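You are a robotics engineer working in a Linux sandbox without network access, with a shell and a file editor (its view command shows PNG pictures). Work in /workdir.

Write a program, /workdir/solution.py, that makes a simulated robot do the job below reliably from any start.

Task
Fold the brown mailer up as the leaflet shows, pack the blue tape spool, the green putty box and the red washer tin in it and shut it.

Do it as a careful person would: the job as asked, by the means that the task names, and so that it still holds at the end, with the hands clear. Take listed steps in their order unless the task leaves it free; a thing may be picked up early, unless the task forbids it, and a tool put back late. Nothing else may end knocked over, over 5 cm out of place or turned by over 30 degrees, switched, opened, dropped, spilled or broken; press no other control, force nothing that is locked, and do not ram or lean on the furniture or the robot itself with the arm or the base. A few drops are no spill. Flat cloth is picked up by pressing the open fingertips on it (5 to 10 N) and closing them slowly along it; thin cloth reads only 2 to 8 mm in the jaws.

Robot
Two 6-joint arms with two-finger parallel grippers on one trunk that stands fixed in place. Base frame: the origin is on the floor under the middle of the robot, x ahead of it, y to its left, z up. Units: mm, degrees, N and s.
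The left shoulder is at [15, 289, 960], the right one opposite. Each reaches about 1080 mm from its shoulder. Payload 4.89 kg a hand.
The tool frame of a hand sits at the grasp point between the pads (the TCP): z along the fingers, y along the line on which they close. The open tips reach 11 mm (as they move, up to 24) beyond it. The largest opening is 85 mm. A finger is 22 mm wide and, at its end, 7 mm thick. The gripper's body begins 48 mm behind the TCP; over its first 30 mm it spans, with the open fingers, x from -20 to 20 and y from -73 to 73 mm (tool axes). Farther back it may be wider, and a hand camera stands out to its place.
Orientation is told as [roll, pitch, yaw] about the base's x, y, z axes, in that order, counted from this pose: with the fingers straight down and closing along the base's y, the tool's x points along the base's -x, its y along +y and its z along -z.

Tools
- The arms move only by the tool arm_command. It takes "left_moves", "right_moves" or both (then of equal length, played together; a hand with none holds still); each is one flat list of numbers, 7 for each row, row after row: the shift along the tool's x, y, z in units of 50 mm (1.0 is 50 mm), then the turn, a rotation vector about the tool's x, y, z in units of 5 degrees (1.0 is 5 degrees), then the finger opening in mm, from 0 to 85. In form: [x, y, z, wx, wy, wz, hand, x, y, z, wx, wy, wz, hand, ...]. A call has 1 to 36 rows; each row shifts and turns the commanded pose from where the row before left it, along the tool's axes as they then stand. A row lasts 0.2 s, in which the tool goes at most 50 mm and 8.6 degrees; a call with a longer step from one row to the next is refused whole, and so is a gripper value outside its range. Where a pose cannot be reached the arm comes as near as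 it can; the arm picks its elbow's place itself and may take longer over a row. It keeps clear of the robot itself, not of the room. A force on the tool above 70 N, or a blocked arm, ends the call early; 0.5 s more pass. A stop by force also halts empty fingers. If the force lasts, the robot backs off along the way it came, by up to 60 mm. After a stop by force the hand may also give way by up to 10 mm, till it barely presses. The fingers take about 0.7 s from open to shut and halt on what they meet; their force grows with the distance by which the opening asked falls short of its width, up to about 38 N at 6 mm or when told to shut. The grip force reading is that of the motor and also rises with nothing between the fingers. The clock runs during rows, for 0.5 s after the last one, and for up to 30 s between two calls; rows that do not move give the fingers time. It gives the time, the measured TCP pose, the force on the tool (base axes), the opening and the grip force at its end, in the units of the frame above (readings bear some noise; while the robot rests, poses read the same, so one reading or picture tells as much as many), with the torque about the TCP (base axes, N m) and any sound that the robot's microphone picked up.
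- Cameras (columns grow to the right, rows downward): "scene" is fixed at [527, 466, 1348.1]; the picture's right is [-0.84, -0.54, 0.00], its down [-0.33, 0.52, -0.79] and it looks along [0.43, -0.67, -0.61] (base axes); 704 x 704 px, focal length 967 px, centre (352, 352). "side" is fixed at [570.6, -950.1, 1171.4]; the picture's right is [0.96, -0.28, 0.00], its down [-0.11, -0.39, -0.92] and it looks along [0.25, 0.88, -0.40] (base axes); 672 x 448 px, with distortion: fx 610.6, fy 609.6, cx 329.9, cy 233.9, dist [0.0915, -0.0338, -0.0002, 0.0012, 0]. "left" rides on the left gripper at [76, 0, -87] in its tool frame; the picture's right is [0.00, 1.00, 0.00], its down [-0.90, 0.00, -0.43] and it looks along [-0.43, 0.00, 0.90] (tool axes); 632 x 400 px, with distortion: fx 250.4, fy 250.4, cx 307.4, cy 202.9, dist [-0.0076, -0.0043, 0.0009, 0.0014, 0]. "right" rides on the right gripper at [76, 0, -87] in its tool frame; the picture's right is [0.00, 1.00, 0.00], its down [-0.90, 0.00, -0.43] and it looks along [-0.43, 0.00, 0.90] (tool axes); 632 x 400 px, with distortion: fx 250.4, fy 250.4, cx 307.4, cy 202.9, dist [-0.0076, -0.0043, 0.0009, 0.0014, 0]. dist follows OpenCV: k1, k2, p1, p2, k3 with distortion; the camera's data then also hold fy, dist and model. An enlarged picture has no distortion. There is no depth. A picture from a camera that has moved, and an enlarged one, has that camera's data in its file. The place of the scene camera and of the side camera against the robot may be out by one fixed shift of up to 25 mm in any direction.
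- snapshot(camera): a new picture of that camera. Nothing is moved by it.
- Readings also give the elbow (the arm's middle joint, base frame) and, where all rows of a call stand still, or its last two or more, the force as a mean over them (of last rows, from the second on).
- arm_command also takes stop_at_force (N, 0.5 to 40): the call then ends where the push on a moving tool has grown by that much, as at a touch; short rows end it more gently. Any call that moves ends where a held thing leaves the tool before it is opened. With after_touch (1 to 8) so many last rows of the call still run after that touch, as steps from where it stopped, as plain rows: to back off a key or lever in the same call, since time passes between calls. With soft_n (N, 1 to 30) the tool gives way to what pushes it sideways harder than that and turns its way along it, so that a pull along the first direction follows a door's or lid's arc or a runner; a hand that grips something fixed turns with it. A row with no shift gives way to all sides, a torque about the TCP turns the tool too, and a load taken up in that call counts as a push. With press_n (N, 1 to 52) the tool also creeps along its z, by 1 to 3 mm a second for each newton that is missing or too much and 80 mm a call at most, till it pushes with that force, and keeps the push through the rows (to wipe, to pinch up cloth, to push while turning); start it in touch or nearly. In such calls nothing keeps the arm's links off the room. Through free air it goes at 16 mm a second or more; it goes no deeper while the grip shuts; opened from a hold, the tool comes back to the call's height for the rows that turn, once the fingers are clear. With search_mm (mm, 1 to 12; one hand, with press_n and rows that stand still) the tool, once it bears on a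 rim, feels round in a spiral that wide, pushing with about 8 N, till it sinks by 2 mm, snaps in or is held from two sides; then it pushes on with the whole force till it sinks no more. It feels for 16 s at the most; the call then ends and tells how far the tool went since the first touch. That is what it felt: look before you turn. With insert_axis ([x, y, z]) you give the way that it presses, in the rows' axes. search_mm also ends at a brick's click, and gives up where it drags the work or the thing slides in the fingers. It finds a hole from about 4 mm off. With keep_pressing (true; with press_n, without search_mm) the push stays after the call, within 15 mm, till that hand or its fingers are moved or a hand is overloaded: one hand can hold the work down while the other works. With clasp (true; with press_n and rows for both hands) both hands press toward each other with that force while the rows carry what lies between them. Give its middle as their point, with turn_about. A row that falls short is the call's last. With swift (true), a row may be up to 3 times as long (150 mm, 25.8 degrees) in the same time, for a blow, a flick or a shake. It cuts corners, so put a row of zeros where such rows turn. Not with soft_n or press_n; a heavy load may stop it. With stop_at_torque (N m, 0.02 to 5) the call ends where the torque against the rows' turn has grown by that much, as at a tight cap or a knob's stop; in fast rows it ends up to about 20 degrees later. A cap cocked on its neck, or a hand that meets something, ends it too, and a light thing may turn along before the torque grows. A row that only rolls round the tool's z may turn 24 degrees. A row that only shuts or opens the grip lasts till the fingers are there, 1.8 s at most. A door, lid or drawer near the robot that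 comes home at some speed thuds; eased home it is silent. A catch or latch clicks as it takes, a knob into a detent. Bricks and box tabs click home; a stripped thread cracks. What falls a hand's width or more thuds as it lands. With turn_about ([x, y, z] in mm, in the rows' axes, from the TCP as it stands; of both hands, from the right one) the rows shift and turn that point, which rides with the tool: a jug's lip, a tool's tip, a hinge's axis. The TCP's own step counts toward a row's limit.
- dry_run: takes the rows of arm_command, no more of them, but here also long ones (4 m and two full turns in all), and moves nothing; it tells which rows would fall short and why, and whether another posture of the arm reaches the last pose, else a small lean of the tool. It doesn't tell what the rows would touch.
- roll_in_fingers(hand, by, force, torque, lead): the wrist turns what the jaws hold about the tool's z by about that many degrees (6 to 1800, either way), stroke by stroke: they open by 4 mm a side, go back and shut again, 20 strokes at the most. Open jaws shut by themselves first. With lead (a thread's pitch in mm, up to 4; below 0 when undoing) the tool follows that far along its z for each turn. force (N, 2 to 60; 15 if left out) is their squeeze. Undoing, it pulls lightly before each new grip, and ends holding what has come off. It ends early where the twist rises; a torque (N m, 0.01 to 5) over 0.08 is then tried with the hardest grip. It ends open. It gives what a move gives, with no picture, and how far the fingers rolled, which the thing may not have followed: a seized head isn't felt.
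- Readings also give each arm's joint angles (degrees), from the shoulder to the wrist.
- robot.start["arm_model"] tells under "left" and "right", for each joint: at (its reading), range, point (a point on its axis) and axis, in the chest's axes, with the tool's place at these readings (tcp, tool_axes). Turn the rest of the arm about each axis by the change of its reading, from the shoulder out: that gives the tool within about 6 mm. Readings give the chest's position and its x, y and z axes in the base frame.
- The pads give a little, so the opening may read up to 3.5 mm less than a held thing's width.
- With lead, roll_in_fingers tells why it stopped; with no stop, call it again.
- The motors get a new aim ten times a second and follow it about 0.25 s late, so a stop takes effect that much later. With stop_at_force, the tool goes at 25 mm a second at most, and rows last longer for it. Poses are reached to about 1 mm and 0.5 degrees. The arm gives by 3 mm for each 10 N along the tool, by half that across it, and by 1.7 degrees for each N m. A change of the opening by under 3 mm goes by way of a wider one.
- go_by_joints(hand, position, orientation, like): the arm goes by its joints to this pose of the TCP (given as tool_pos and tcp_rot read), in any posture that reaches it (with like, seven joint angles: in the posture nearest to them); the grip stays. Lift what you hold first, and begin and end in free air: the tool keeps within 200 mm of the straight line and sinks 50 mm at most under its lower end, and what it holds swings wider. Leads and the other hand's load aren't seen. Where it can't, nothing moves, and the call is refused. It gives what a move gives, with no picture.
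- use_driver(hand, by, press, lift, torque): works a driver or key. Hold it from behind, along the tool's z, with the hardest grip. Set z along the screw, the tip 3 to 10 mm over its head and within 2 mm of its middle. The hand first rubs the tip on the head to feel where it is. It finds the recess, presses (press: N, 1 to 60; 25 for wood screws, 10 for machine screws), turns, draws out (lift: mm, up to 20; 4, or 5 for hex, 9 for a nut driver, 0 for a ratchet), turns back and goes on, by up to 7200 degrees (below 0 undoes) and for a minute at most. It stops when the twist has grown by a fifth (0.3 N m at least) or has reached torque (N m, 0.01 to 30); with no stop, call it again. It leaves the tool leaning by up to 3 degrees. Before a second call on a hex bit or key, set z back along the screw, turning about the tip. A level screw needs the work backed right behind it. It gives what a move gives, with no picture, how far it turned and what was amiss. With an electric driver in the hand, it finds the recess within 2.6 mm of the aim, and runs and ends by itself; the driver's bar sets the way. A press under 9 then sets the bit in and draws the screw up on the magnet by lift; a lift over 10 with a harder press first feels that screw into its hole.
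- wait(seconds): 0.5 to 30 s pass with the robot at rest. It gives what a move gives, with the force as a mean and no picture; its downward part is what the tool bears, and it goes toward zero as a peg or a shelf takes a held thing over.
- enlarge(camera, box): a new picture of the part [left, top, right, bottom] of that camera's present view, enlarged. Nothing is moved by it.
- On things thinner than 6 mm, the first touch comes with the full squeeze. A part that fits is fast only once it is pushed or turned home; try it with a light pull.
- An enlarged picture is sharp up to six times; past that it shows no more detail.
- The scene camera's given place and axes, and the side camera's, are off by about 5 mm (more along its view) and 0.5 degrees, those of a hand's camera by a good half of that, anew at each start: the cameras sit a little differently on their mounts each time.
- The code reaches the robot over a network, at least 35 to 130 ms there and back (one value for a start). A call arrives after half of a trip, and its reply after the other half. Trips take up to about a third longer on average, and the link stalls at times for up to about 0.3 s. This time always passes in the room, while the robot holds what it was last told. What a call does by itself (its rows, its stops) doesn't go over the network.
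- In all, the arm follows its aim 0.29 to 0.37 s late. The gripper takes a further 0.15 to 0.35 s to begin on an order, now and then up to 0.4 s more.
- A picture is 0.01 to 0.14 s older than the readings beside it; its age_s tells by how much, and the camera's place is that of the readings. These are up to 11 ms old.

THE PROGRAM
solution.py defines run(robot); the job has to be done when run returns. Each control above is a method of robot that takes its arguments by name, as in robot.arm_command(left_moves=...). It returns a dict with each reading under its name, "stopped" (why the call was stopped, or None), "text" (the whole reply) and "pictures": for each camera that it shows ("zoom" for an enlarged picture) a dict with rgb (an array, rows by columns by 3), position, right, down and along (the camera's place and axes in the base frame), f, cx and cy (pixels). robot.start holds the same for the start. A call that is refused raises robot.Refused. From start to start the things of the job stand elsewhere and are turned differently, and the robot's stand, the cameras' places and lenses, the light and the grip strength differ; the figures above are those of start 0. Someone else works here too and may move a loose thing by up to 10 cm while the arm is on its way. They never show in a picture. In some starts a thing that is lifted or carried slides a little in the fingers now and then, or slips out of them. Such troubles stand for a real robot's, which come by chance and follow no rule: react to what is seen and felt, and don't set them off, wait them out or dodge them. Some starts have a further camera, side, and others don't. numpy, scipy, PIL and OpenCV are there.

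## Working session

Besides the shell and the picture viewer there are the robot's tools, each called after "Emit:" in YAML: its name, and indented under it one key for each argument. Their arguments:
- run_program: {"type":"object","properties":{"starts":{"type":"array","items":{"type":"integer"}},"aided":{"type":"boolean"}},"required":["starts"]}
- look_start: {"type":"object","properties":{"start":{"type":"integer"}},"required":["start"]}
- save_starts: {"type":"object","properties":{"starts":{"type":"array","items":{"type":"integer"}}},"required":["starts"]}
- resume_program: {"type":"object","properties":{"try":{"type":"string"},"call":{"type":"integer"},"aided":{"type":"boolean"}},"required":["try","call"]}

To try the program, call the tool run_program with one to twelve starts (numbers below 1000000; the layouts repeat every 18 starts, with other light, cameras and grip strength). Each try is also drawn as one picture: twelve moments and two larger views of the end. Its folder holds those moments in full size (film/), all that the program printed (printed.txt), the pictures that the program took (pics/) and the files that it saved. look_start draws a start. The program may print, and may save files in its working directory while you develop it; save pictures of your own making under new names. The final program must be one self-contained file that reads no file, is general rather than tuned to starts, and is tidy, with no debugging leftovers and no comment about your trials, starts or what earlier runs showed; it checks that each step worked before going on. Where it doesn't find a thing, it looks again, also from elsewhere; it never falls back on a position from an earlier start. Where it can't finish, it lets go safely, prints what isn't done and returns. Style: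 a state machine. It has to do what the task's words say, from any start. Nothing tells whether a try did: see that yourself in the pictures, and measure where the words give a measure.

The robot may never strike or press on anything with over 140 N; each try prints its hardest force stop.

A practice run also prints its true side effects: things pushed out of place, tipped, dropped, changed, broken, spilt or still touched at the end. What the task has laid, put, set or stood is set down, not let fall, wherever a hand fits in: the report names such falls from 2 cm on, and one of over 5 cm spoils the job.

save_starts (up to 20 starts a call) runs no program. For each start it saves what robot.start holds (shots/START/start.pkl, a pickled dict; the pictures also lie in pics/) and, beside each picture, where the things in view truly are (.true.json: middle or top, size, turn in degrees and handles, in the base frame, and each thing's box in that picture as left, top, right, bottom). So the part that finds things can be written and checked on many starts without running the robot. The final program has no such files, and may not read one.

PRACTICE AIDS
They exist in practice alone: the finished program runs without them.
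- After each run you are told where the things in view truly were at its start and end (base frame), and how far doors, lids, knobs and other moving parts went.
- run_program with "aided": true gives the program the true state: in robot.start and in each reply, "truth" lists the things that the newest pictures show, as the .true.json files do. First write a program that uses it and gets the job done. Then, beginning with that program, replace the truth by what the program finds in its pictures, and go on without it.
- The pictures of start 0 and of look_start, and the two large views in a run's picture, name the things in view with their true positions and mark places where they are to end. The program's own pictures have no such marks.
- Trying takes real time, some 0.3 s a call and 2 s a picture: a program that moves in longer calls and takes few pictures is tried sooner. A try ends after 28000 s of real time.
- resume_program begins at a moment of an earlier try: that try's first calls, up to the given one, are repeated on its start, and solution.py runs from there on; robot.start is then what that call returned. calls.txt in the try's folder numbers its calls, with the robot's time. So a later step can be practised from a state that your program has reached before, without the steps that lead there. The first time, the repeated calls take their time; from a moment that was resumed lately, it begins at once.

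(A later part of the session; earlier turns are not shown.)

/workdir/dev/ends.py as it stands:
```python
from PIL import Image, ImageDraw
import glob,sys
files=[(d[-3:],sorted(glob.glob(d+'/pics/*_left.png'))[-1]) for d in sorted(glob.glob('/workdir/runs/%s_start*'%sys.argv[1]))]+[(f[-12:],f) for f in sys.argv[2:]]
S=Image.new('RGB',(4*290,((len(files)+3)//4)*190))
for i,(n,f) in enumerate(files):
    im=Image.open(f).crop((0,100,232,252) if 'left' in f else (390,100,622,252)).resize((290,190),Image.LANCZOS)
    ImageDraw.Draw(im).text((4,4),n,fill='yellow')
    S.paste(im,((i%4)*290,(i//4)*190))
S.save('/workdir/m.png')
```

```bash
cd /workdir; python3 dev/ends.py 067; ls runs/067_start410 runs/067_start410/film; ls runs/067_start410/pics | tail -40; cat runs/067_start410/printed.txt; tail -50 runs/067_start410/calls.txt
```

```text
runs/067_start410:
calls.txt
film
film.png
pics
printed.txt
solution.py

runs/067_start410/film:
00_0s.png
01_27s.png
02_56s.png
03_100s.png
04_130s.png
05_163s.png
06_204s.png
07_263s.png
08_331s.png
09_456s.png
10_565s.png
11_678s.png
359_left.json
359_left.png
365_left.json
365_left.png
376_left.json
376_left.png
377_right.json
377_right.png
379_right.json
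379_right.png
382_left.json
382_left.png
383_right.json
383_right.png
391_left.json
391_left.png
392_right.json
392_right.png
394_right.json
394_right.png
397_left.json
397_left.png
398_right.json
398_right.png
405_left.json
405_left.png
406_right.json
406_right.png
408_right.json
408_right.png
411_left.json
411_left.png
412_right.json
412_right.png
420_left.json
420_left.png
421_right.json
421_right.png
423_right.json
423_right.png
wings: the card is not between the fingers
wings: the card is not between the fingers
wings: the card is not between the fingers
Not done: the step 'wings' and all after it, so the mailer is not shut. Packed: blue tape spool, green putty box, red washer tin.
328 601.3 s arm_command
329 603.5 s arm_command
330 606.4 s arm_command
331 606.5 s snapshot
332 606.6 s snapshot
333 609.8 s arm_command
334 609.9 s snapshot
335 612.9 s arm_command
336 613.9 s arm_command
337 614.1 s snapshot
338 614.2 s snapshot
339 617.7 s arm_command
340 619.6 s arm_command
341 622.0 s arm_command
342 625.5 s arm_command
343 626.7 s arm_command
344 630.0 s arm_command
345 630.2 s snapshot
346 630.3 s snapshot
347 633.5 s arm_command
348 633.6 s snapshot
349 636.6 s arm_command
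350 637.8 s arm_command
351 638.0 s snapshot
352 638.1 s snapshot
353 642.4 s arm_command
354 643.4 s arm_command
355 646.0 s arm_command
356 648.6 s arm_command
357 649.8 s arm_command
358 653.0 s arm_command
359 653.1 s snapshot
360 653.2 s snapshot
361 655.5 s arm_command
362 655.7 s snapshot
363 657.7 s arm_command
364 658.9 s arm_command
365 659.0 s snapshot
366 659.2 s snapshot
367 662.6 s arm_command
368 663.8 s arm_command
369 666.5 s arm_command
370 669.1 s arm_command
371 670.2 s arm_command
372 673.4 s arm_command
373 673.5 s snapshot
374 673.7 s snapshot
375 676.0 s arm_command
376 676.1 s snapshot
377 678.4 s arm_command
```

```bash
cd /workdir; wc -l src/*; cat src/5_job.py
```

```text
  182 src/1_geometry.py
  227 src/2_vision.py
  101 src/3_arms.py
  159 src/4_poses.py
  764 src/5_job.py
 1433 total
# ---------------------------------------------------------------- the job

ARM_BASE = {side: vec(60, side * 420, 0) for side in HAND}
USUAL_TABLE = 720
PLACE = {"x": 3, "y": 3, "yaw": 1.5}
FAR_PLACE = {"x": 45, "y": 45, "yaw": 10}
DRAG_SPOTS = [vec(x, side * y, THICKNESS) for x, y in ((25, 160), (170, 50), (-55, 30)) for side in HAND]
FOLLOWING = 0.68
FOLDED = 45
HALF_SHUT = 27
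VISITS = {"survey": 8, "place_blank": 25, "left_wall": 4, "right_wall": 4, "pack": 30, "make_room": 9, "draw_in": 9,
          "pick": 16, "carry": 14, "put_in": 9, "recover": 10}


class Job:
    """Each state method does one step, checks it and names the next state."""

    def __init__(self, robot):
        self.robot = robot
        self.arms = Arms(robot)
        self.model = flat_model(USUAL_TABLE)
        self.white = {}
        self.edge = None
        self.places = {}
        self.packed = {}
        self.waiting = []
        self.nudged = None
        self.nudges = Counter()
        self.put_back_once = set()
        self.carrier = None
        self.trail = []
        self.holder = None
        self.failed = None

    # ---- moving and looking

    @property
    def frame(self):
        return mailer_frame(self.model)

    def move(self, ways, **options):
        """Like Arms.move, with poses in the mailer's frame."""
        return self.arms.move({side: [self.frame * pose for pose in way] for side, way in ways.items()}, **options)

    def go(self, side, *poses, **options):
        return self.move({side: poses}, **options)

    def view(self, side):
        picture = self.robot.snapshot(camera=HAND[side])["pictures"][HAND[side]]
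        view = View(picture, side, self.model, self.white.get(side))
        self.white[side] = view.white
        return view

    def look_from(self, poses):
        """Takes a picture from each of the poses {side: pose}, given in the base frame."""
        self.arms.move({side: [pose] for side, pose in poses.items()}, exact=False)
        for side in poses:
            if np.linalg.norm(self.arms.aim[side].p - self.arms.measured(side).p) > 2.5:
                self.arms.settle(side)
        return [self.view(side) for side in poses]

    def refit(self, views, spread, least):
        """Fits the mailer near where it was and, if that is in doubt, farther off; tells whether the fit is good."""
        model, agreement = fit_mailer(views, self.model, spread)
        if agreement < 0.55:
            wide = fit_mailer(views, self.model, {**spread, **FAR_PLACE})
            if wide[1] > max(agreement + 0.05, 0.3):
                model, agreement = wide
        if agreement >= least:
            self.model = model
        return agreement >= least

    def inspect(self, *sides, angles=(), stands=(0,)):
        """Finds the mailer anew from the lookouts, along with the fold angles that are in doubt."""
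        def look(x, y, z):
            return self.look_from({side: self.frame * lookout(side).shift(x, side * y, z) for side in sides})

        spread = {**PLACE, **dict(angles)}
        before = self.frame
        views = [view for x in stands for view in look(x, 0, 0)]
        if not (self.refit(views, spread, 0.33) or self.refit(views + look(-50, 50, 30), spread, 0.2)):
            raise Trouble("the mailer is not seen where it should be")
        if np.linalg.norm(self.frame.p - before.p) > 25:
            self.refit(views + look(0, 0, 0), spread, 0.2)

    def parked(self, side):
        return looking(vec(470, self.model["y"] + side * 420, self.model["table"] + 370))

    def pinch(self, side, pose, opening=30, distance=70):
        if distance:
            self.go(side, pose.back(distance).jaws(opening))
            self.arms.settle(side)
        self.go(side, pose.jaws(opening), pose, pose)
        self.check_pinch(side)

    def check_pinch(self, side):
        if not 1 < self.arms.width(side) < 14:
            raise Trouble("the card is not between the fingers")

    def release(self, side, opening=30, distance=70):
        pose = self.arms.aim[side].jaws(opening)
        self.arms.move({side: [pose, pose, pose, pose.back(distance)]})

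    def press(self, poses, force, above=60, below=15):
        """Lowers fingertips onto what is near the poses {side: pose}; tells how much higher they met it."""
        self.arms.move({side: [pose.shift(z=z) for z in (above, above, 10)] for side, pose in poses.items()})
        heights = []
        for side, pose in poses.items():
            if not self.arms.move({side: [pose.shift(z=-below)]}, step=3, touch=3):
                raise Trouble("the fingertips met nothing")
            heights.append(self.arms.measured(side).p[2] - pose.p[2])
        self.arms.move({side: [self.arms.aim[side].shift(z=-0.3 * force)] for side in poses})
        return min(heights)

    def let_go(self):
        """Sets down what is carried, lets go of the card and takes both hands up."""
        for side in HAND:
            self.arms.settle(side)
        if self.carrier:
            self.put_back()
        self.holder = None
        for side in sorted(HAND, key=lambda side: -self.arms.aim[side].p[2]):
            pose = self.arms.aim[side].jaws(np.clip(self.arms.width(side) + 10, 24, 85))
            height = pose.p[2] - self.model["table"]
            way = [pose] * 3 + [pose.back(90)]
            if side == LEFT and height < 60 and pose.R[2, 2] > -0.3:
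                way = [pose] + [self.frame * step for step in way_to_floor_hold()[::-1]]
            if height < 235:
                self.arms.move({side: way}, exact=False)
                self.arms.move({side: [self.arms.aim[side].shift(z=60)]}, exact=False)

    def recover(self):
        """Lets go, sees how the mailer stands now and takes up the step that failed."""
        self.let_go()
        if self.failed in ("take_floor", "back_wall", "front_wall"):
            self.model["front"] = 0
            self.inspect(LEFT, RIGHT, angles={"front": 20, "back": 35, "lid": 3})
            if self.model["back"] > 78 and self.model["front"] > 30:
                return "slide_back"
            return "place_blank"
        if self.failed in ("slide_back", "right_ears", "left_ears", "left_wall", "right_wall"):
            self.model["front"] = 65
            self.inspect(LEFT, RIGHT, angles={"front": 15, "back": 5, "lid": 2})
        if self.failed in ("pick", "carry", "put_in", "make_room", "draw_in", "wings"):
            return "pack"
        if self.failed == "flap":
            self.model["flap"] = 25
            self.inspect_box(LEFT, RIGHT, angles={"lid": 4, "flap": 25})
        if self.failed == "shut":
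            self.model.update(lid=35, flap=50)
            self.inspect_box(LEFT, RIGHT, angles={"lid": 20, "flap": 5})
        return "survey" if self.failed == "calibrate" else self.failed

    def give_up(self, state):
        try:
            self.let_go()
        except (Trouble, self.robot.Refused) as trouble:
            print(f"The hands could not be taken clear: {trouble}")
        packed = ", ".join(self.packed) or "nothing"
        print(f"Not done: the step '{state}' and all after it, so the mailer is not shut. Packed: {packed}.")

    # ---- finding the blank and bringing it to the table's edge

    def survey(self):
        views = []
        for x, y in ((700, 0), (640, -90), (760, 90)):
            height = self.model["table"] + 400
            views += self.look_from({LEFT: looking(vec(x - 20, y + 130, height), pitch=16),
                                     RIGHT: looking(vec(x + 20, y - 260, height), pitch=16)})
            self.model = search_blank(views, self.model)
            if self.refit(views, {"x": 8, "y": 8, "yaw": 3}, 0.2):
                self.note_things(views)
                return "feel_edge" if self.edge is None else "place_blank"
        raise Trouble("the flat mailer is not to be seen")

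    def note_things(self, views):
        for thing in THINGS:
            found = [sighting for view in views for sighting in sightings(view, thing, self.model)]
            if found:
                self.places[thing.name] = min(found, key=lambda sighting: sighting.misfit)

    def feel_edge(self):
        """Touches the table's front edge with a fingertip, beside the blank."""
        for distance in (230, 330):
            start = tips_at(vec(self.model["x"] - distance, self.model["y"] + 300, self.model["table"] - 14), DOWN)
            self.arms.move({LEFT: [start.shift(z=150), start.shift(z=35)]})
            if not self.arms.move({LEFT: [start]}, step=4, touch=4):
                break
        else:
            raise Trouble("the table reaches too far toward the robot")
        if not self.arms.move({LEFT: [start.shift(x=distance)]}, step=2.5, touch=4):
            raise Trouble("the table's edge is not felt")
        self.edge = self.arms.measured(LEFT).p[0] + 11
        here = self.arms.aim[LEFT]
        self.arms.move({LEFT: [here.shift(x=-25), here.shift(x=-25, z=200)]})
        return "place_blank"

    def place_blank(self):
        """Slides and turns the blank, under a fingertip of each hand, a stretch toward the table's edge."""
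        yaw, start = wrap(self.model["yaw"]), self.frame.p
        goal = vec(self.edge + (OVERHANG if abs(yaw) < 35 else 90), -205 + 0.55 * (self.edge - 515), start[2])
        shift = goal - start
        if abs(shift[0]) < 4 and abs(shift[1]) < 12 and abs(yaw) < 2:
            return "calibrate" if self.model["back"] < 10 else "take_floor"
        share = min(1 / FOLLOWING, 140 / (np.linalg.norm(shift) + 3.5 * abs(yaw)))

        def track(spot, twist):
            points = [Frame(start + part * shift, turn(Z, yaw + part * twist)).point(spot)
                      for part in np.linspace(0, share, 4)]
            return [tips_at(np.maximum(point, (self.edge + 15, -np.inf, 0)), DOWN) for point in points]

        spots = {}
        for side in sorted(HAND, key=lambda side: -side * start[1]):
            usable = [spot for spot in DRAG_SPOTS if self.frame.point(spot)[0] > self.edge + 25
                      and (spot[0] < 54 or self.model["back"] < 10)
                      and all(np.linalg.norm(spot - other) > 200 for other in spots.values())
                      and all(np.linalg.norm((pose.p - ARM_BASE[side])[:2]) < 905 for pose in track(spot, -yaw))]
            if usable:
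                spots[side] = max(usable, key=lambda spot: side * self.frame.point(spot)[1])
        if not spots:
            raise Trouble("the blank is out of reach")
        twist = -yaw * (len(spots) - 1)
        ways = {side: track(spot, 1.2 * twist) for side, spot in spots.items()}
        self.model["table"] += self.press({side: way[0] for side, way in ways.items()}, 8)
        self.arms.move({side: [pose.shift(z=self.arms.aim[side].p[2] - pose.p[2]) for pose in way]
                        for side, way in ways.items()}, step=8)
        self.arms.move({side: [self.arms.aim[side].shift(z=60)] for side in ways})
        x, y, _ = start + FOLLOWING * share * shift
        self.model.update(x=x, y=y, yaw=yaw + FOLLOWING * share * twist)
        views = self.look_from({side: lookout(side).shift(*self.frame.p) for side in HAND})
        return "place_blank" if self.refit(views, {"x": 15, "y": 15, "yaw": 6}, 0.25) else "survey"

    def calibrate(self):
        """Sees the blank from several sides, which shows how the cameras sit on the hands."""
        views = []
        for side in HAND:
            self.arms.move({-side: [self.parked(-side)]}, exact=False)
            for yaw, height in ((-55, 320), (0, 250), (55, 320), (0, 350)):
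                views += self.look_from({side: self.frame * looking(vec(10, side * 80, height), yaw)})
        self.note_things(views)
        mounts = {("mount", side, i): 3 if i < 3 else 0.3 for side in HAND for i in range(6)}
        model, _ = fit_mailer(views, self.model, {"x": 8, "y": 8, "yaw": 3})
        self.model, agreement = fine_fit(views, model, model, {"x": 8, "y": 8, "yaw": 3, **mounts})
        if agreement < 0.35:
            return "survey"
        self.move({side: [lookout(side)] for side in HAND})
        return "take_floor" if self.overhangs() else "place_blank"

    def overhangs(self):
        return abs(self.model["x"] - self.edge - OVERHANG) < 7 and abs(wrap(self.model["yaw"])) < 3

    # ---- folding

    def take_floor(self):
        """The left hand pinches the overhanging front wall and, beyond its crease, the floor."""
        self.go(LEFT, *way_to_floor_hold(), *[floor_hold(18).jaws(30)] * 3)
        self.arms.settle(LEFT)
        self.go(LEFT, floor_hold().jaws(30), touch=4)
        self.pinch(LEFT, floor_hold(), distance=0)
        pinched = self.frame.p
        self.inspect(RIGHT)
        if np.linalg.norm(self.frame.p - pinched) > 8:
            raise Trouble("the blank has been moved")
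        self.model.update(x=pinched[0], y=pinched[1])
        return "back_wall"

    def back_wall(self):
        """The right hand gets under the lid and pushes the back wall far over, so that it stays upright."""
        self.move({LEFT: [tipped(1) * floor_hold()]}, step=10)
        self.go(RIGHT, *[tipped(1) * pose for pose in (
            back_push(45).shift(y=-170), back_push(-8).shift(y=-90), back_push(-8))])
        for start, end in ((-8, 30), (30, 60), (60, 90), (90, 165)):
            angles = sweep(start, end, 5)
            tilts = [tipped(np.interp(angle, [30, 90], [1, 0])) for angle in angles]
            self.move({LEFT: [tilt * floor_hold() for tilt in tilts],
                       RIGHT: [tilt * back_push(angle) for tilt, angle in zip(tilts, angles)]})
            if self.arms.width(LEFT) > 7.5:
                raise Trouble("the floor has twisted out of the left hand's pinch")
        self.arms.wait(10)
        self.go(RIGHT, *map(back_push, sweep(165, 70, 10)), back_push(70).shift(y=-140))
        self.model.update({("back ear", side): -20 for side in HAND}, back=88, x=self.edge + 34, yaw=0)
        self.go(LEFT, floor_hold())
        self.inspect(RIGHT, angles={"back": 8, "lid": 4, "flap": 3})
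        if not 78 < self.model["back"] < 100:
            raise Trouble("the back wall does not stand")
        return "front_wall"

    def hand_over(self, side, distance=70):
        if self.holder:
            self.release(self.holder, 24, distance)
        self.holder = side

    def hold_front(self, side):
        """Has this hand hold the front wall upright, taking it over from the other hand if that has it."""
        if self.holder == side:
            return
        if not self.holder:
            self.go(side, front_hold(side, 90, 140).jaws(24))
        self.pinch(side, front_hold(side, self.model["front"]), 24, 80)
        self.go(side, front_hold(side, UPRIGHT))
        self.model["front"] = UPRIGHT
        self.hand_over(side)

    def front_wall(self):
        """The left hand shifts its pinch to the front wall's edge and raises it."""
< truncated lines 312-467 >
...norm(centres - seen.p - end * spine - 18 * Z, axis=1) - radii - seen.size[1] / 2
                         for end in (-1, 0, 1)]
        return np.min(gaps) > 0

    def choose(self, thing, poses_for):
        """The first hand and pose, of those that poses_for(side, heading) offers, that is free and in reach."""
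        place = self.places[thing.name].p
        for side in (self.side_of(place), -self.side_of(place)):
            for pose in poses_for(bearing(place - ARM_BASE[side])):
                way = [pose.back(110), pose]
                if all(self.is_free(step, thing) for step in way) and self.arms.reaches(side, way + [pose.shift(z=30)]):
                    return side, pose
        return None, None

    def close_look(self, side, thing, pose):
        """Looks at the thing from just before it, and moves the pose along with it; None if it is gone."""
        before = self.places[thing.name]
        self.arms.move({side: [pose.back(110).jaws(85), pose.back(50).jaws(85)]})
        self.arms.settle(side)
        for seen in sightings(self.view(side), thing, self.model):
            twist = wrap(seen.yaw - before.yaw, 180) * (seen.size[0] != seen.size[1])
            if np.linalg.norm(seen.p - before.p) < 20 and abs(twist) < 20 and seen.size == before.size:
                self.places[thing.name] = seen
                return Frame(seen.p, turn(Z, twist)) * pose.shift(*-before.p)
        self.arms.move({side: [pose.back(110).jaws(85), pose.back(230).jaws(85)]})
        return None

    def draw_near(self, thing):
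        """Slides a thing that cannot be gripped where it lies toward the arm, under a fingertip."""
        seen = self.places[thing.name]
        side, pose = self.choose(thing, lambda heading: [
            pad_corner_at(seen.p + seen.size[2] * Z, lean, heading + swing)
            for lean in (20, 32, 42) for swing in (0, -35, 35, -70, 70)])
        if side is None:
            raise Trouble(f"the {thing.name} is out of reach")
        pose = self.close_look(side, thing, pose)
        if pose is None:
            return
        ray = (seen.p - ARM_BASE[side]) * vec(1, 1, 0)
        goal = self.frame.local(seen.p - unit(ray) * max(np.linalg.norm(ray) - 860, 40))
        goal[1] = side * max(side * goal[1], 170 if goal[0] > 150 else 215)
        shift = (self.frame.point(goal) - seen.p) * vec(1, 1, 0)
        self.press({side: pose}, 6, above=25)
        there = self.arms.aim[side].shift(*shift)
        self.arms.move({side: [there]}, step=10)
        self.arms.move({side: [there.shift(z=60), there.shift(z=230).jaws(85)]}, exact=False)
        self.places[thing.name] = seen._replace(p=seen.p + shift)

    def pack(self):
        """Looks into the box and picks what is to be done next."""
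        self.look_inside()
        self.waiting = [thing for thing in THINGS if thing.name not in self.packed]
        for name, cells in self.packed.items():
            needs = {"make_room": self.waiting and self.side_push(name), "draw_in": np.sum(cells & KEPT_CLEAR) > 8}
            for nudge, needed in needs.items():
                if needed and self.nudges[name, nudge] < 3:
                    self.nudged = name
                    self.nudges[name, nudge] += 1
                    return nudge
        if self.waiting:
            return "pick"
        return "wings" if min(self.model["wing", side] for side in HAND) < 75 else "flap"

    def side_push(self, name):
        """The fingers' way to push a packed thing toward the nearer side wall, if there is need and room."""
        x, y, _ = BOX_CELLS[self.packed[name]].T
        side = LEFT if y.mean() > 0 else RIGHT
        behind, travel = np.min(side * y), 71 - np.max(side * y)
        face = tips_at(vec(np.clip(x.mean() + 3, -22, 28), side * behind, THICKNESS + 8), leaning(LEAN))
        lane = footprint((np.ptp(x), 200), x.mean(), side * (behind + 100))
        others = union(self.packed) & ~self.packed[name]
        for gap in (19, 16, 13):
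            way = [face.shift(y=side * distance) for distance in (-gap, travel - 12, travel - gap)]
            if travel >= 8 and not others[lane | footprint((36, 14), *way[0].p[:2])].any():
                return way
        return []

    def make_room(self):
        """Pushes a packed thing to the side, where the open hand could not have set it."""
        start, *push = self.side_push(self.nudged)
        self.go(RIGHT, start.shift(-40, 0, 180), start.shift(z=70))
        self.arms.settle(RIGHT)
        self.go(RIGHT, start.shift(z=35))
        if not self.go(RIGHT, start, step=4, touch=3):
            self.go(RIGHT, *push, step=4)
        return self.leave_box(RIGHT)

    def draw_in(self):
        """Slides a packed thing out of the flap's and wings' way; the left hand holds the box if there is room."""
        covered = self.packed[self.nudged]
        cells, astray = BOX_CELLS[covered], BOX_CELLS[covered & KEPT_CLEAR]
        shifts = np.clip(astray, (-40, -73, 0), (60, 73, 60)) - astray
        shift = 1.5 * (shifts.max(axis=0) + shifts.min(axis=0))
        spot = np.clip((2 * cells.mean(axis=0) + astray.mean(axis=0)) / 3, (-34, -62, 0), (30, 62, 60))
        finger = pad_corner_at(spot, LEAN, 0)
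        if spot[1] < -45:
            self.hold_box()
        self.go(RIGHT, finger.shift(-40, 0, 170))
        self.press({RIGHT: self.frame * finger.shift(z=14)}, 8, above=50, below=22)
        self.arms.move({RIGHT: [self.arms.aim[RIGHT].shift(*self.frame.R @ shift)]}, step=3)
        self.hand_over(None)
        return self.leave_box(RIGHT)

    def leave_box(self, side):
        there = self.arms.aim[side]
        self.arms.move({side: [there.shift(z=70), there.shift(x=-40, z=200)]})
        return "pack"

    def pick(self):
        thing = self.waiting[0]
        seen = self.find(thing)

        def grips(heading):
            if seen.size[0] == seen.size[1]:
                swings = (0, -30, 30, -60, 60, -90, 90)
            else:
                swings = sorted((wrap(seen.yaw + flip - heading) for flip in (0, 180)), key=abs)
            return [grip_at(seen.p, seen.size, heading + swing, 14) for swing in swings if abs(swing) < 115]

        side, pose = self.choose(thing, grips)
        if side is None:
            self.draw_near(thing)
            return "pick"
        pose = self.close_look(side, thing, pose)
        if pose is None:
            return "pick"
        self.arms.move({side: [pose.back(35)] * 3})
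        if not self.arms.move({side: [pose]}, step=5, touch=6):
            self.arms.move({side: [pose.jaws(0)] * 3 + [pose.jaws(0).shift(z=28)]}, step=10)
        if abs(self.arms.width(side) - seen.size[1]) > 5:
            self.arms.move({side: [pose.shift(z=28).jaws(85), pose.back(230).jaws(85)]}, exact=False)
            return "pick"
        self.carrier, self.trail = side, [self.arms.aim[side]]
        return "carry"

    def put_back(self):
        """Takes the carried thing back the way it came and sets it down on the table."""
        side, self.carrier = self.carrier, None
        self.arms.move({side: self.trail[::-1]}, step=20, exact=False)
        self.arms.move({side: [self.trail[0].shift(z=-35)]}, step=3, touch=3, exact=False)

    def landing(self, thing, size):
        """A clear spot that the open hand can serve, near the thing's slot; failing that, one on top of the others."""
        xs, ys = range(size[0] // 2 - 40, 50 - size[0] // 2, 3), range(size[1] // 2 - 45, 46 - size[1] // 2, 3)
        taken = union(self.packed)
        room = np.minimum(cv2.distanceTransform(np.uint8(~taken), cv2.DIST_L2, 5), 30)
        prints = {spot: footprint(size, *spot) for spot in [thing.slot] + [(x, y) for x in xs for y in ys]}
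        scores = {spot: room[cells].min() - 0.3 * np.hypot(*np.subtract(spot, thing.slot))
                  for spot, cells in prints.items() if not taken[cells].any()}
        if scores:
            return max(scores, key=scores.get), False
        return max(prints, key=lambda spot: taken[prints[spot]].sum()), True

    def has_slipped(self, side, thing):
        """Whether the thing has left the fingers; it is then looked for under the hand."""
        seen = self.places[thing.name]
        if self.arms.width(side) > seen.size[1] - 6:
            return False
        self.places[thing.name] = seen._replace(p=self.arms.aim[side].p)
        self.carrier = None
        return True

    def bear_through(self, *poses):
        """Takes the carried thing through the poses; tells whether it is still in the fingers."""
        side = self.carrier
        for pose in poses:
            self.go(side, pose, step=20)
            if self.has_slipped(side, self.waiting[0]):
                self.arms.move({side: [self.arms.aim[side].shift(z=190)]}, exact=False)
                return False
            self.trail.append(self.arms.aim[side])
        return True

    def carry(self):
        """Takes the thing low round the lid to the box's side, turning where the camera swings clear of the wing."""
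        side, held = self.carrier, self.arms.aim[self.carrier]
        x, y, z = self.frame.local(held.p)
        R = self.frame.R.T @ held.R
        out = Pose(vec(x, side * max(side * y, 215, 185 - side * (R @ CAMERA)[1]), z), R, 0)
        turned = out._replace(R=leaning(LEAN))
        if not self.bear_through(out, turned, turned._replace(p=vec(0, side * 215, z))):
            return "pack"
        before = self.model
        self.inspect_box(-side)
        self.go(-side, aside(-side))
        if any(abs(self.model[key] - before[key]) > 2 * PLACE[key] for key in PLACE):
            return "carry"
        self.model = before
        return "put_in"

    def put_in(self):
        """Lifts the thing over the side wall and sets it down in the box."""
        thing, side = self.waiting[0], self.carrier
        size = self.places[thing.name].size
        spot, on_top = self.landing(thing, size)
        down = grip_at(vec(*spot, THICKNESS), size, 0, 0).jaws(0)
        above = down.shift(z=70)
        if not self.bear_through(above.shift(-10, side * 175 - down.p[1]), above.shift(-10), above):
            return "pack"
        self.arms.settle(side)
        if not self.go(side, down.shift(z=25), step=5, touch=3):
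            self.go(side, down.shift(z=-5), step=2, touch=3)
        if self.has_slipped(side, thing):
            return self.leave_box(side)
        height = self.frame.local(self.arms.measured(side).p)[2] - down.p[2]
        if height > (26 if on_top or thing.name in self.put_back_once else 13):
            self.put_back_once.add(thing.name)
            raise Trouble(f"the {thing.name} does not go down into the box")
        self.carrier = None
        self.arms.move({side: [self.arms.aim[side].jaws(size[1] + 7)] * 4})
        del self.places[thing.name]
        return self.leave_box(side)

    # ---- shutting

    def wings(self):
        """Folds each lid wing forward while the other hand steadies the lid by its flap."""
        for side in HAND:
            self.inspect_box(side, -side)
            self.go(-side, flap_hold(-side, 0).back(110).jaws(40))
            self.pinch(-side, flap_hold(-side, 0), 40)
            self.fold_tab(side, 1, vec(56, side * 82.4, 118), 45, 153, 6)
            self.release(-side, 40, 110)
            self.model["wing", side] = 90
        return "pack"

    def hold_box(self):
        """The left hand pinches its side wall or, where a half-shut lid leaves no room for that, bears on the rim."""
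        if self.holder:
            return
        if self.model["lid"] < HALF_SHUT:
            self.go(LEFT, tips_at(vec(-50, 120, 240), DOWN, 30), corner_hold(LEFT).shift(-35, 0, 90).jaws(30))
            self.pinch(LEFT, corner_hold(LEFT), 30, 50)
        else:
            finger = wall_tip(LEFT, 93, 61, 30, 24)
            self.go(LEFT, finger.shift(y=50, z=30))
            self.press({LEFT: self.frame * finger}, 40, above=12, below=6)
        self.holder = LEFT

    def flap(self):
        """The right hand creases the tuck flap while the left one holds the box."""
        def hold(angle):
            """The lid leans back toward the end, which keeps the wrist above the table."""
            return hinged(LID_HINGE, Y, np.interp(angle, [55, 92], [0, 10])) * flap_hold(RIGHT, angle, 40, 0)

        self.hold_box()
        self.go(RIGHT, hold(self.model["flap"]).back(70).shift(0, -60, 20).jaws(40))
        self.pinch(RIGHT, hold(self.model["flap"]), 40)
        self.go(RIGHT, *map(hold, sweep(self.model["flap"], 92)))
        self.arms.wait(5)
        self.check_pinch(RIGHT)
        self.go(RIGHT, *map(hold, sweep(92, 52)))
        self.release(RIGHT, 30, 50)
        self.arms.move({RIGHT: [self.arms.aim[RIGHT].shift(z=40).jaws(85)]})
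        self.model.update(lid=0, flap=51)
        return "shut"

    def shut(self):
        """Tips the lid forward, squeezes the flap in under it, steers it behind the front wall and presses."""
        def push(lid):
            return lid_push(lid, np.interp(lid, [0, 30], [14, 22]), 0, 85)

        self.hold_box()
        lid = np.clip(self.model["lid"], 32, 50)
        start = min(self.model["lid"], lid) - 12
        self.go(RIGHT, push(start).shift(z=70))
        self.arms.settle(RIGHT)
        self.go(RIGHT, *map(push, sweep(start, lid - 2, 5)),
                *[lid_push(lid, 22, tilt, 85) for tilt in sweep(0, lid - 68, 6)])
        self.go(RIGHT, *[lid_push(lid, 22, lid - 68, opening) for opening in (75, 65, 56, 56)], step=4)
        self.go(RIGHT, *[lid_and_flap(lid, flap, 56) for flap in sweep(50, 90, 5)])
        self.go(RIGHT, *[lid_and_flap(lid, 114, 43)] * 3, step=3)
        if self.model["lid"] < HALF_SHUT:
            self.hand_over(None, 90)
        for angle in sweep(lid, 68, 6)[1:]:
            self.go(RIGHT, lid_and_flap(angle, 114, 43), step=5)
        self.go(RIGHT, lid_push(69, 38, 28, 56), lid_push(70, 38, 0, 56), step=3)
        self.go(RIGHT, *[lid_push(angle, 38, 0, 56) for angle in (78, 86, 92)], step=4)
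        self.arms.wait(8)
        resistance = self.arms.reading(RIGHT, "ft_force")[2]
        self.arms.move({RIGHT: [self.arms.aim[RIGHT].shift(z=90)]})
        self.hand_over(None)
        self.model.update(lid=90, flap=88)
        self.inspect_box(LEFT, RIGHT, angles={"lid": 15})
        if resistance > 9 or self.model["lid"] < 75:
            raise Trouble("the lid does not stay shut")
        return "done"


def run(robot):
    job = Job(robot)
    state, visits = "survey", Counter()
    while state != "done":
        visits[state] += 1
        if visits[state] > VISITS.get(state, 3):
            return job.give_up(job.failed if state == "recover" else state)
        try:
            state = getattr(job, state)()
        except (Trouble, robot.Refused) as trouble:
            print(f"{state}: {trouble}")
            if state != "recover":
                job.failed = state
            state = "recover"
    print("The mailer is folded, packed and shut.")
```

View /workdir/m.png

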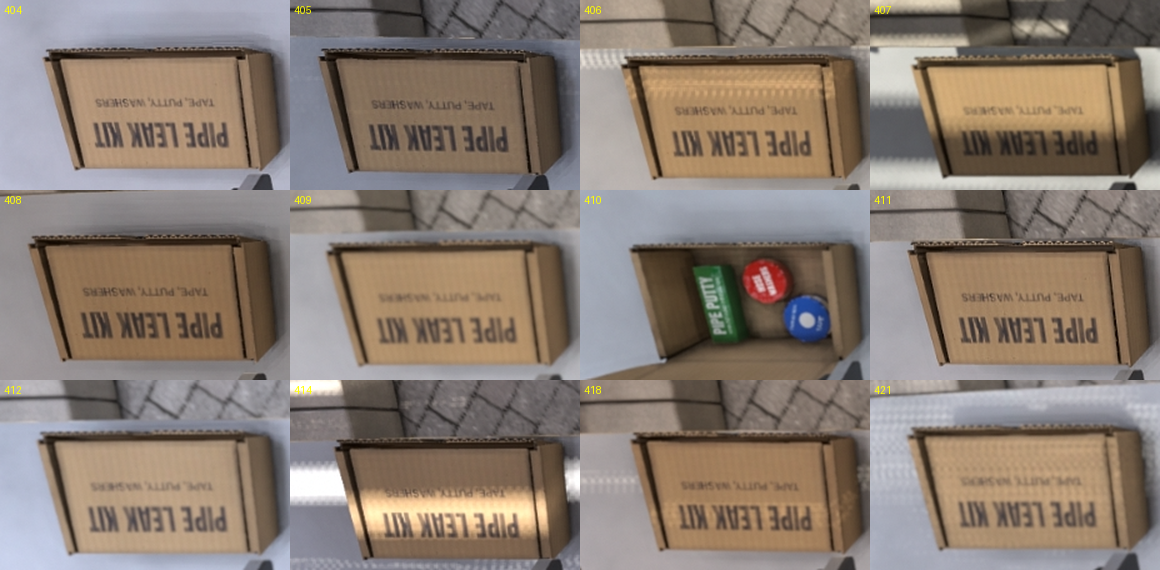

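```bash
cd /workdir; sed -n 308,470p src/5_job.py
```

```text
        self.go(LEFT, *[front_hold(LEFT, angle) for angle in sweep(0, UPRIGHT)])
        self.check_pinch(LEFT)
        self.holder = LEFT
        self.model["front"] = UPRIGHT
        return "slide_back"

    def slide_back(self):
        """Slides the mailer onto the table by its front wall, and keeps hold."""
        self.hold_front(LEFT)
        self.model.update(x=max(690, self.edge + 80), y=-165, yaw=0)
        self.go(LEFT, front_hold(LEFT, UPRIGHT), step=10)
        self.check_pinch(LEFT)
        return "right_ears"

    def fold_tab(self, side, end, crease, roll, farthest, seconds):
        def push(angle):
            return tab_push(side, end, crease, roll, angle)

        behind = push(0).shift(x=38 if end > 0 else -22)
        self.go(side, behind.back(120), behind, *map(push, sweep(0, farthest)), push(farthest), push(farthest))
        self.arms.wait(seconds)
        self.go(side, *map(push, sweep(farthest, 60, 15)), push(60).back(80))

    def fold_ears(self, side):
        """Folds in those of a side's two ears that stick out; tells whether both stay in."""
        self.hold_front(-side)
        self.inspect(side, angles={"back": 4, "lid": 2})
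        front, back = ears = [("front ear", side), ("back ear", side)]
        if self.model[front] < FOLDED:
            self.fold_tab(side, -1, vec(-54, side * 90, 20), 25, 152, 5)
        if self.model[back] < FOLDED:
            self.fold_tab(side, 1, vec(54, side * 90, 15), 45, 156, 5)
        self.model.update(dict.fromkeys(ears, 88))
        self.inspect(side, angles={"back": 3, "lid": 2, **dict.fromkeys(ears, 50)}, stands=(85, 0))
        return min(self.model[ear] for ear in ears) >= FOLDED

    def right_ears(self):
        return "left_ears" if self.fold_ears(RIGHT) else "right_ears"

    def left_ears(self):
        return "left_wall" if self.fold_ears(LEFT) else "left_ears"

    def raise_wall(self, side, hold):
        """Tips the mailer to get under a flat side wall, raises it and turns its inner half over the ears."""
        self.go(side, wall_tip(side, 250, 100, 50), wall_tip(side, 250, 16, 50))
        self.go(-side, *[hinged(-side * 93.4 * Y, X, side * angle) * hold for angle in (3, 6, 9, 11)])
        self.go(side, wall_tip(side, 195, 16, 50))
        self.move({-side: [hold], side: [wall_tip(side, 197, 20, 50)]}, step=8)
        self.go(side, *[outer_push(side, angle) for angle in sweep(15, 90)])
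        self.go(side, *[inner_push(side, angle) for angle in (0, 0, 0, *sweep(0, 120))])
        self.model.update({("outer", side): 45, ("rim", side): 60, ("inner", side): 50})

    def wall_lies_open(self, side):
        """Whether the inner half of a side wall still reaches out over the table."""
        view, = self.look_from({side: self.frame * lookout(side)})
        patch = self.frame.point(ground_grid((-35, 35), (162, 176), 3, THICKNESS) * (1, side, 1))
        return view.sample(view.brown, view.project(patch, self.model)).mean() > 0.5

    def lock_wall(self, side):
        """Squeezes the two halves of a side wall together and presses on its rim; tells whether the tabs clicked."""
        clicks = self.arms.clicks
        for seconds in (1, 3, 5):
            for pose in inner_squeeze(side):
                self.go(side, pose, step=5)
            self.arms.wait(seconds)
            if self.arms.width(side) < 12.5:
                break
        if self.arms.width(side) < 7.6:
            self.go(side, wall_tip(side, 87, 120, 0, 30))
            if self.wall_lies_open(side):
                self.model.update({(name, side): 0 for name in ("outer", "rim", "inner")})
            raise Trouble("the side wall is not between the fingers")
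        self.go(side, *inner_seat(side))
        self.go(side, *[wall_tip(side, 75, z, 0, 30) for z in (10, 85)], *[wall_tip(side, 87.5, 85, 0)] * 2)
        self.go(side, wall_tip(side, 87.5, 52.5, 0), step=5)
        self.go(side, wall_tip(side, 87.5, 85, 0))
        return self.arms.clicks > clicks

    def roll_wall(self, side, hold):
        for _ in range(3):
            if self.model["outer", side] == 0:
                self.raise_wall(side, hold)
            else:
                self.go(side, *wall_catch(side), inner_push(side, 120), step=15)
            if self.lock_wall(side):
                break
        else:
            raise Trouble("the side wall's tabs do not click")
        self.model.update({(name, side): 90 for name in ("outer", "rim", "inner", "front ear", "back ear")})
        self.inspect(side, angles={"back": 2, "lid": 2})

    def left_wall(self):
        self.hold_front(RIGHT)
        R = turn(Z, -10) @ rolled(LEFT, 55)
        self.go(LEFT, *[tips_at(vec(x, y, 110), R) for x, y in ((20, 190), (110, 190), (110, 80))])
        self.go(LEFT, tips_at(vec(52, 80, 110), R), tips_at(vec(80, 80, 110), R), step=6)
        self.go(LEFT, tips_at(vec(90, 190, 110), R))
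        self.roll_wall(LEFT, front_hold(RIGHT, UPRIGHT))
        return "right_wall"

    def right_wall(self):
        self.pinch(LEFT, wall_hold(LEFT), 30, 80)
        self.hand_over(LEFT)
        self.inspect(RIGHT, angles={"back": 2, "lid": 2, "front": 3})
        self.roll_wall(RIGHT, wall_hold(LEFT))
        self.hand_over(None)
        return "pack"

    # ---- packing

    def inspect_box(self, *sides, angles=()):
        """Like inspect, once the side walls keep the front and back walls nearly upright."""
        self.model.update(front=86, back=87)
        self.inspect(*sides, angles={"front": 0.7, "back": 0.7, "lid": 2, **dict(angles)})

    def look_inside(self):
        """Sees what lies where in the box; a thing hidden under the others still counts as packed."""
        self.inspect_box(LEFT, RIGHT, angles={("wing", side): 6 for side in HAND})
        views = self.look_from({RIGHT: self.frame * looking(vec(-30, 0, 340), pitch=12)})
        self.go(RIGHT, lookout(RIGHT))
        self.note_things(views)
        seen = contents(views[0], self.model)
        hidden = {name: cells for name, cells in self.packed.items() if union(seen)[cells].mean() > 0.6}
        self.packed = {**hidden, **seen}

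    def find(self, thing):
        """Looks where the thing was last seen, and then all over the table."""
        spots = [vec(900, 100, 0), vec(900, -380, 0), vec(720, 120, 0), vec(720, -400, 0), vec(980, -60, 0),
                 vec(980, -260, 0), vec(900, 280, 0)]
        last = self.places.pop(thing.name, None)
        for spot in ([last.p] if last else []) + spots:
            side = self.side_of(spot)
            ray = (spot - ARM_BASE[side]) * vec(1, 1, 0)
            eye = ARM_BASE[side] + unit(ray) * min(np.linalg.norm(ray) - 90, 730) + (self.model["table"] + 345) * Z
            views = self.look_from({side: looking(eye, bearing(ray), 0), -side: self.frame * aside(-side)})
            self.note_things(views)
            if thing.name in self.places:
                return self.places[thing.name]
        raise Trouble(f"the {thing.name} is not to be seen")

    def side_of(self, point):
        return LEFT if self.frame.local(point)[1] > 0 else RIGHT

    def is_free(self, pose, thing):
        """Whether a hand there keeps off the box and the other things."""
        balls = [((0, y, 0), 14) for y in (-pose.w / 2 - 4, pose.w / 2 + 4)] + HAND_BALLS
        centres = Frame(pose.p, pose.R).point(np.array([centre for centre, _ in balls], float))
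        radii = vec(*(radius for _, radius in balls))
        local = self.frame.local(centres)
        gaps = [np.linalg.norm(local - np.clip(local, *block), axis=1) - radii for block in BOX_BLOCKS]
        for name, seen in self.places.items():
            if name != thing.name:
                spine = turn(Z, seen.yaw) @ X * (seen.size[0] - seen.size[1]) / 2
                gaps += [np.linalg.norm(centres - seen.p - end * spine - 18 * Z, axis=1) - radii - seen.size[1] / 2
                         for end in (-1, 0, 1)]
        return np.min(gaps) > 0

    def choose(self, thing, poses_for):
        """The first hand and pose, of those that poses_for(side, heading) offers, that is free and in reach."""
        place = self.places[thing.name].p
        for side in (self.side_of(place), -self.side_of(place)):
            for pose in poses_for(bearing(place - ARM_BASE[side])):
                way = [pose.back(110), pose]
```

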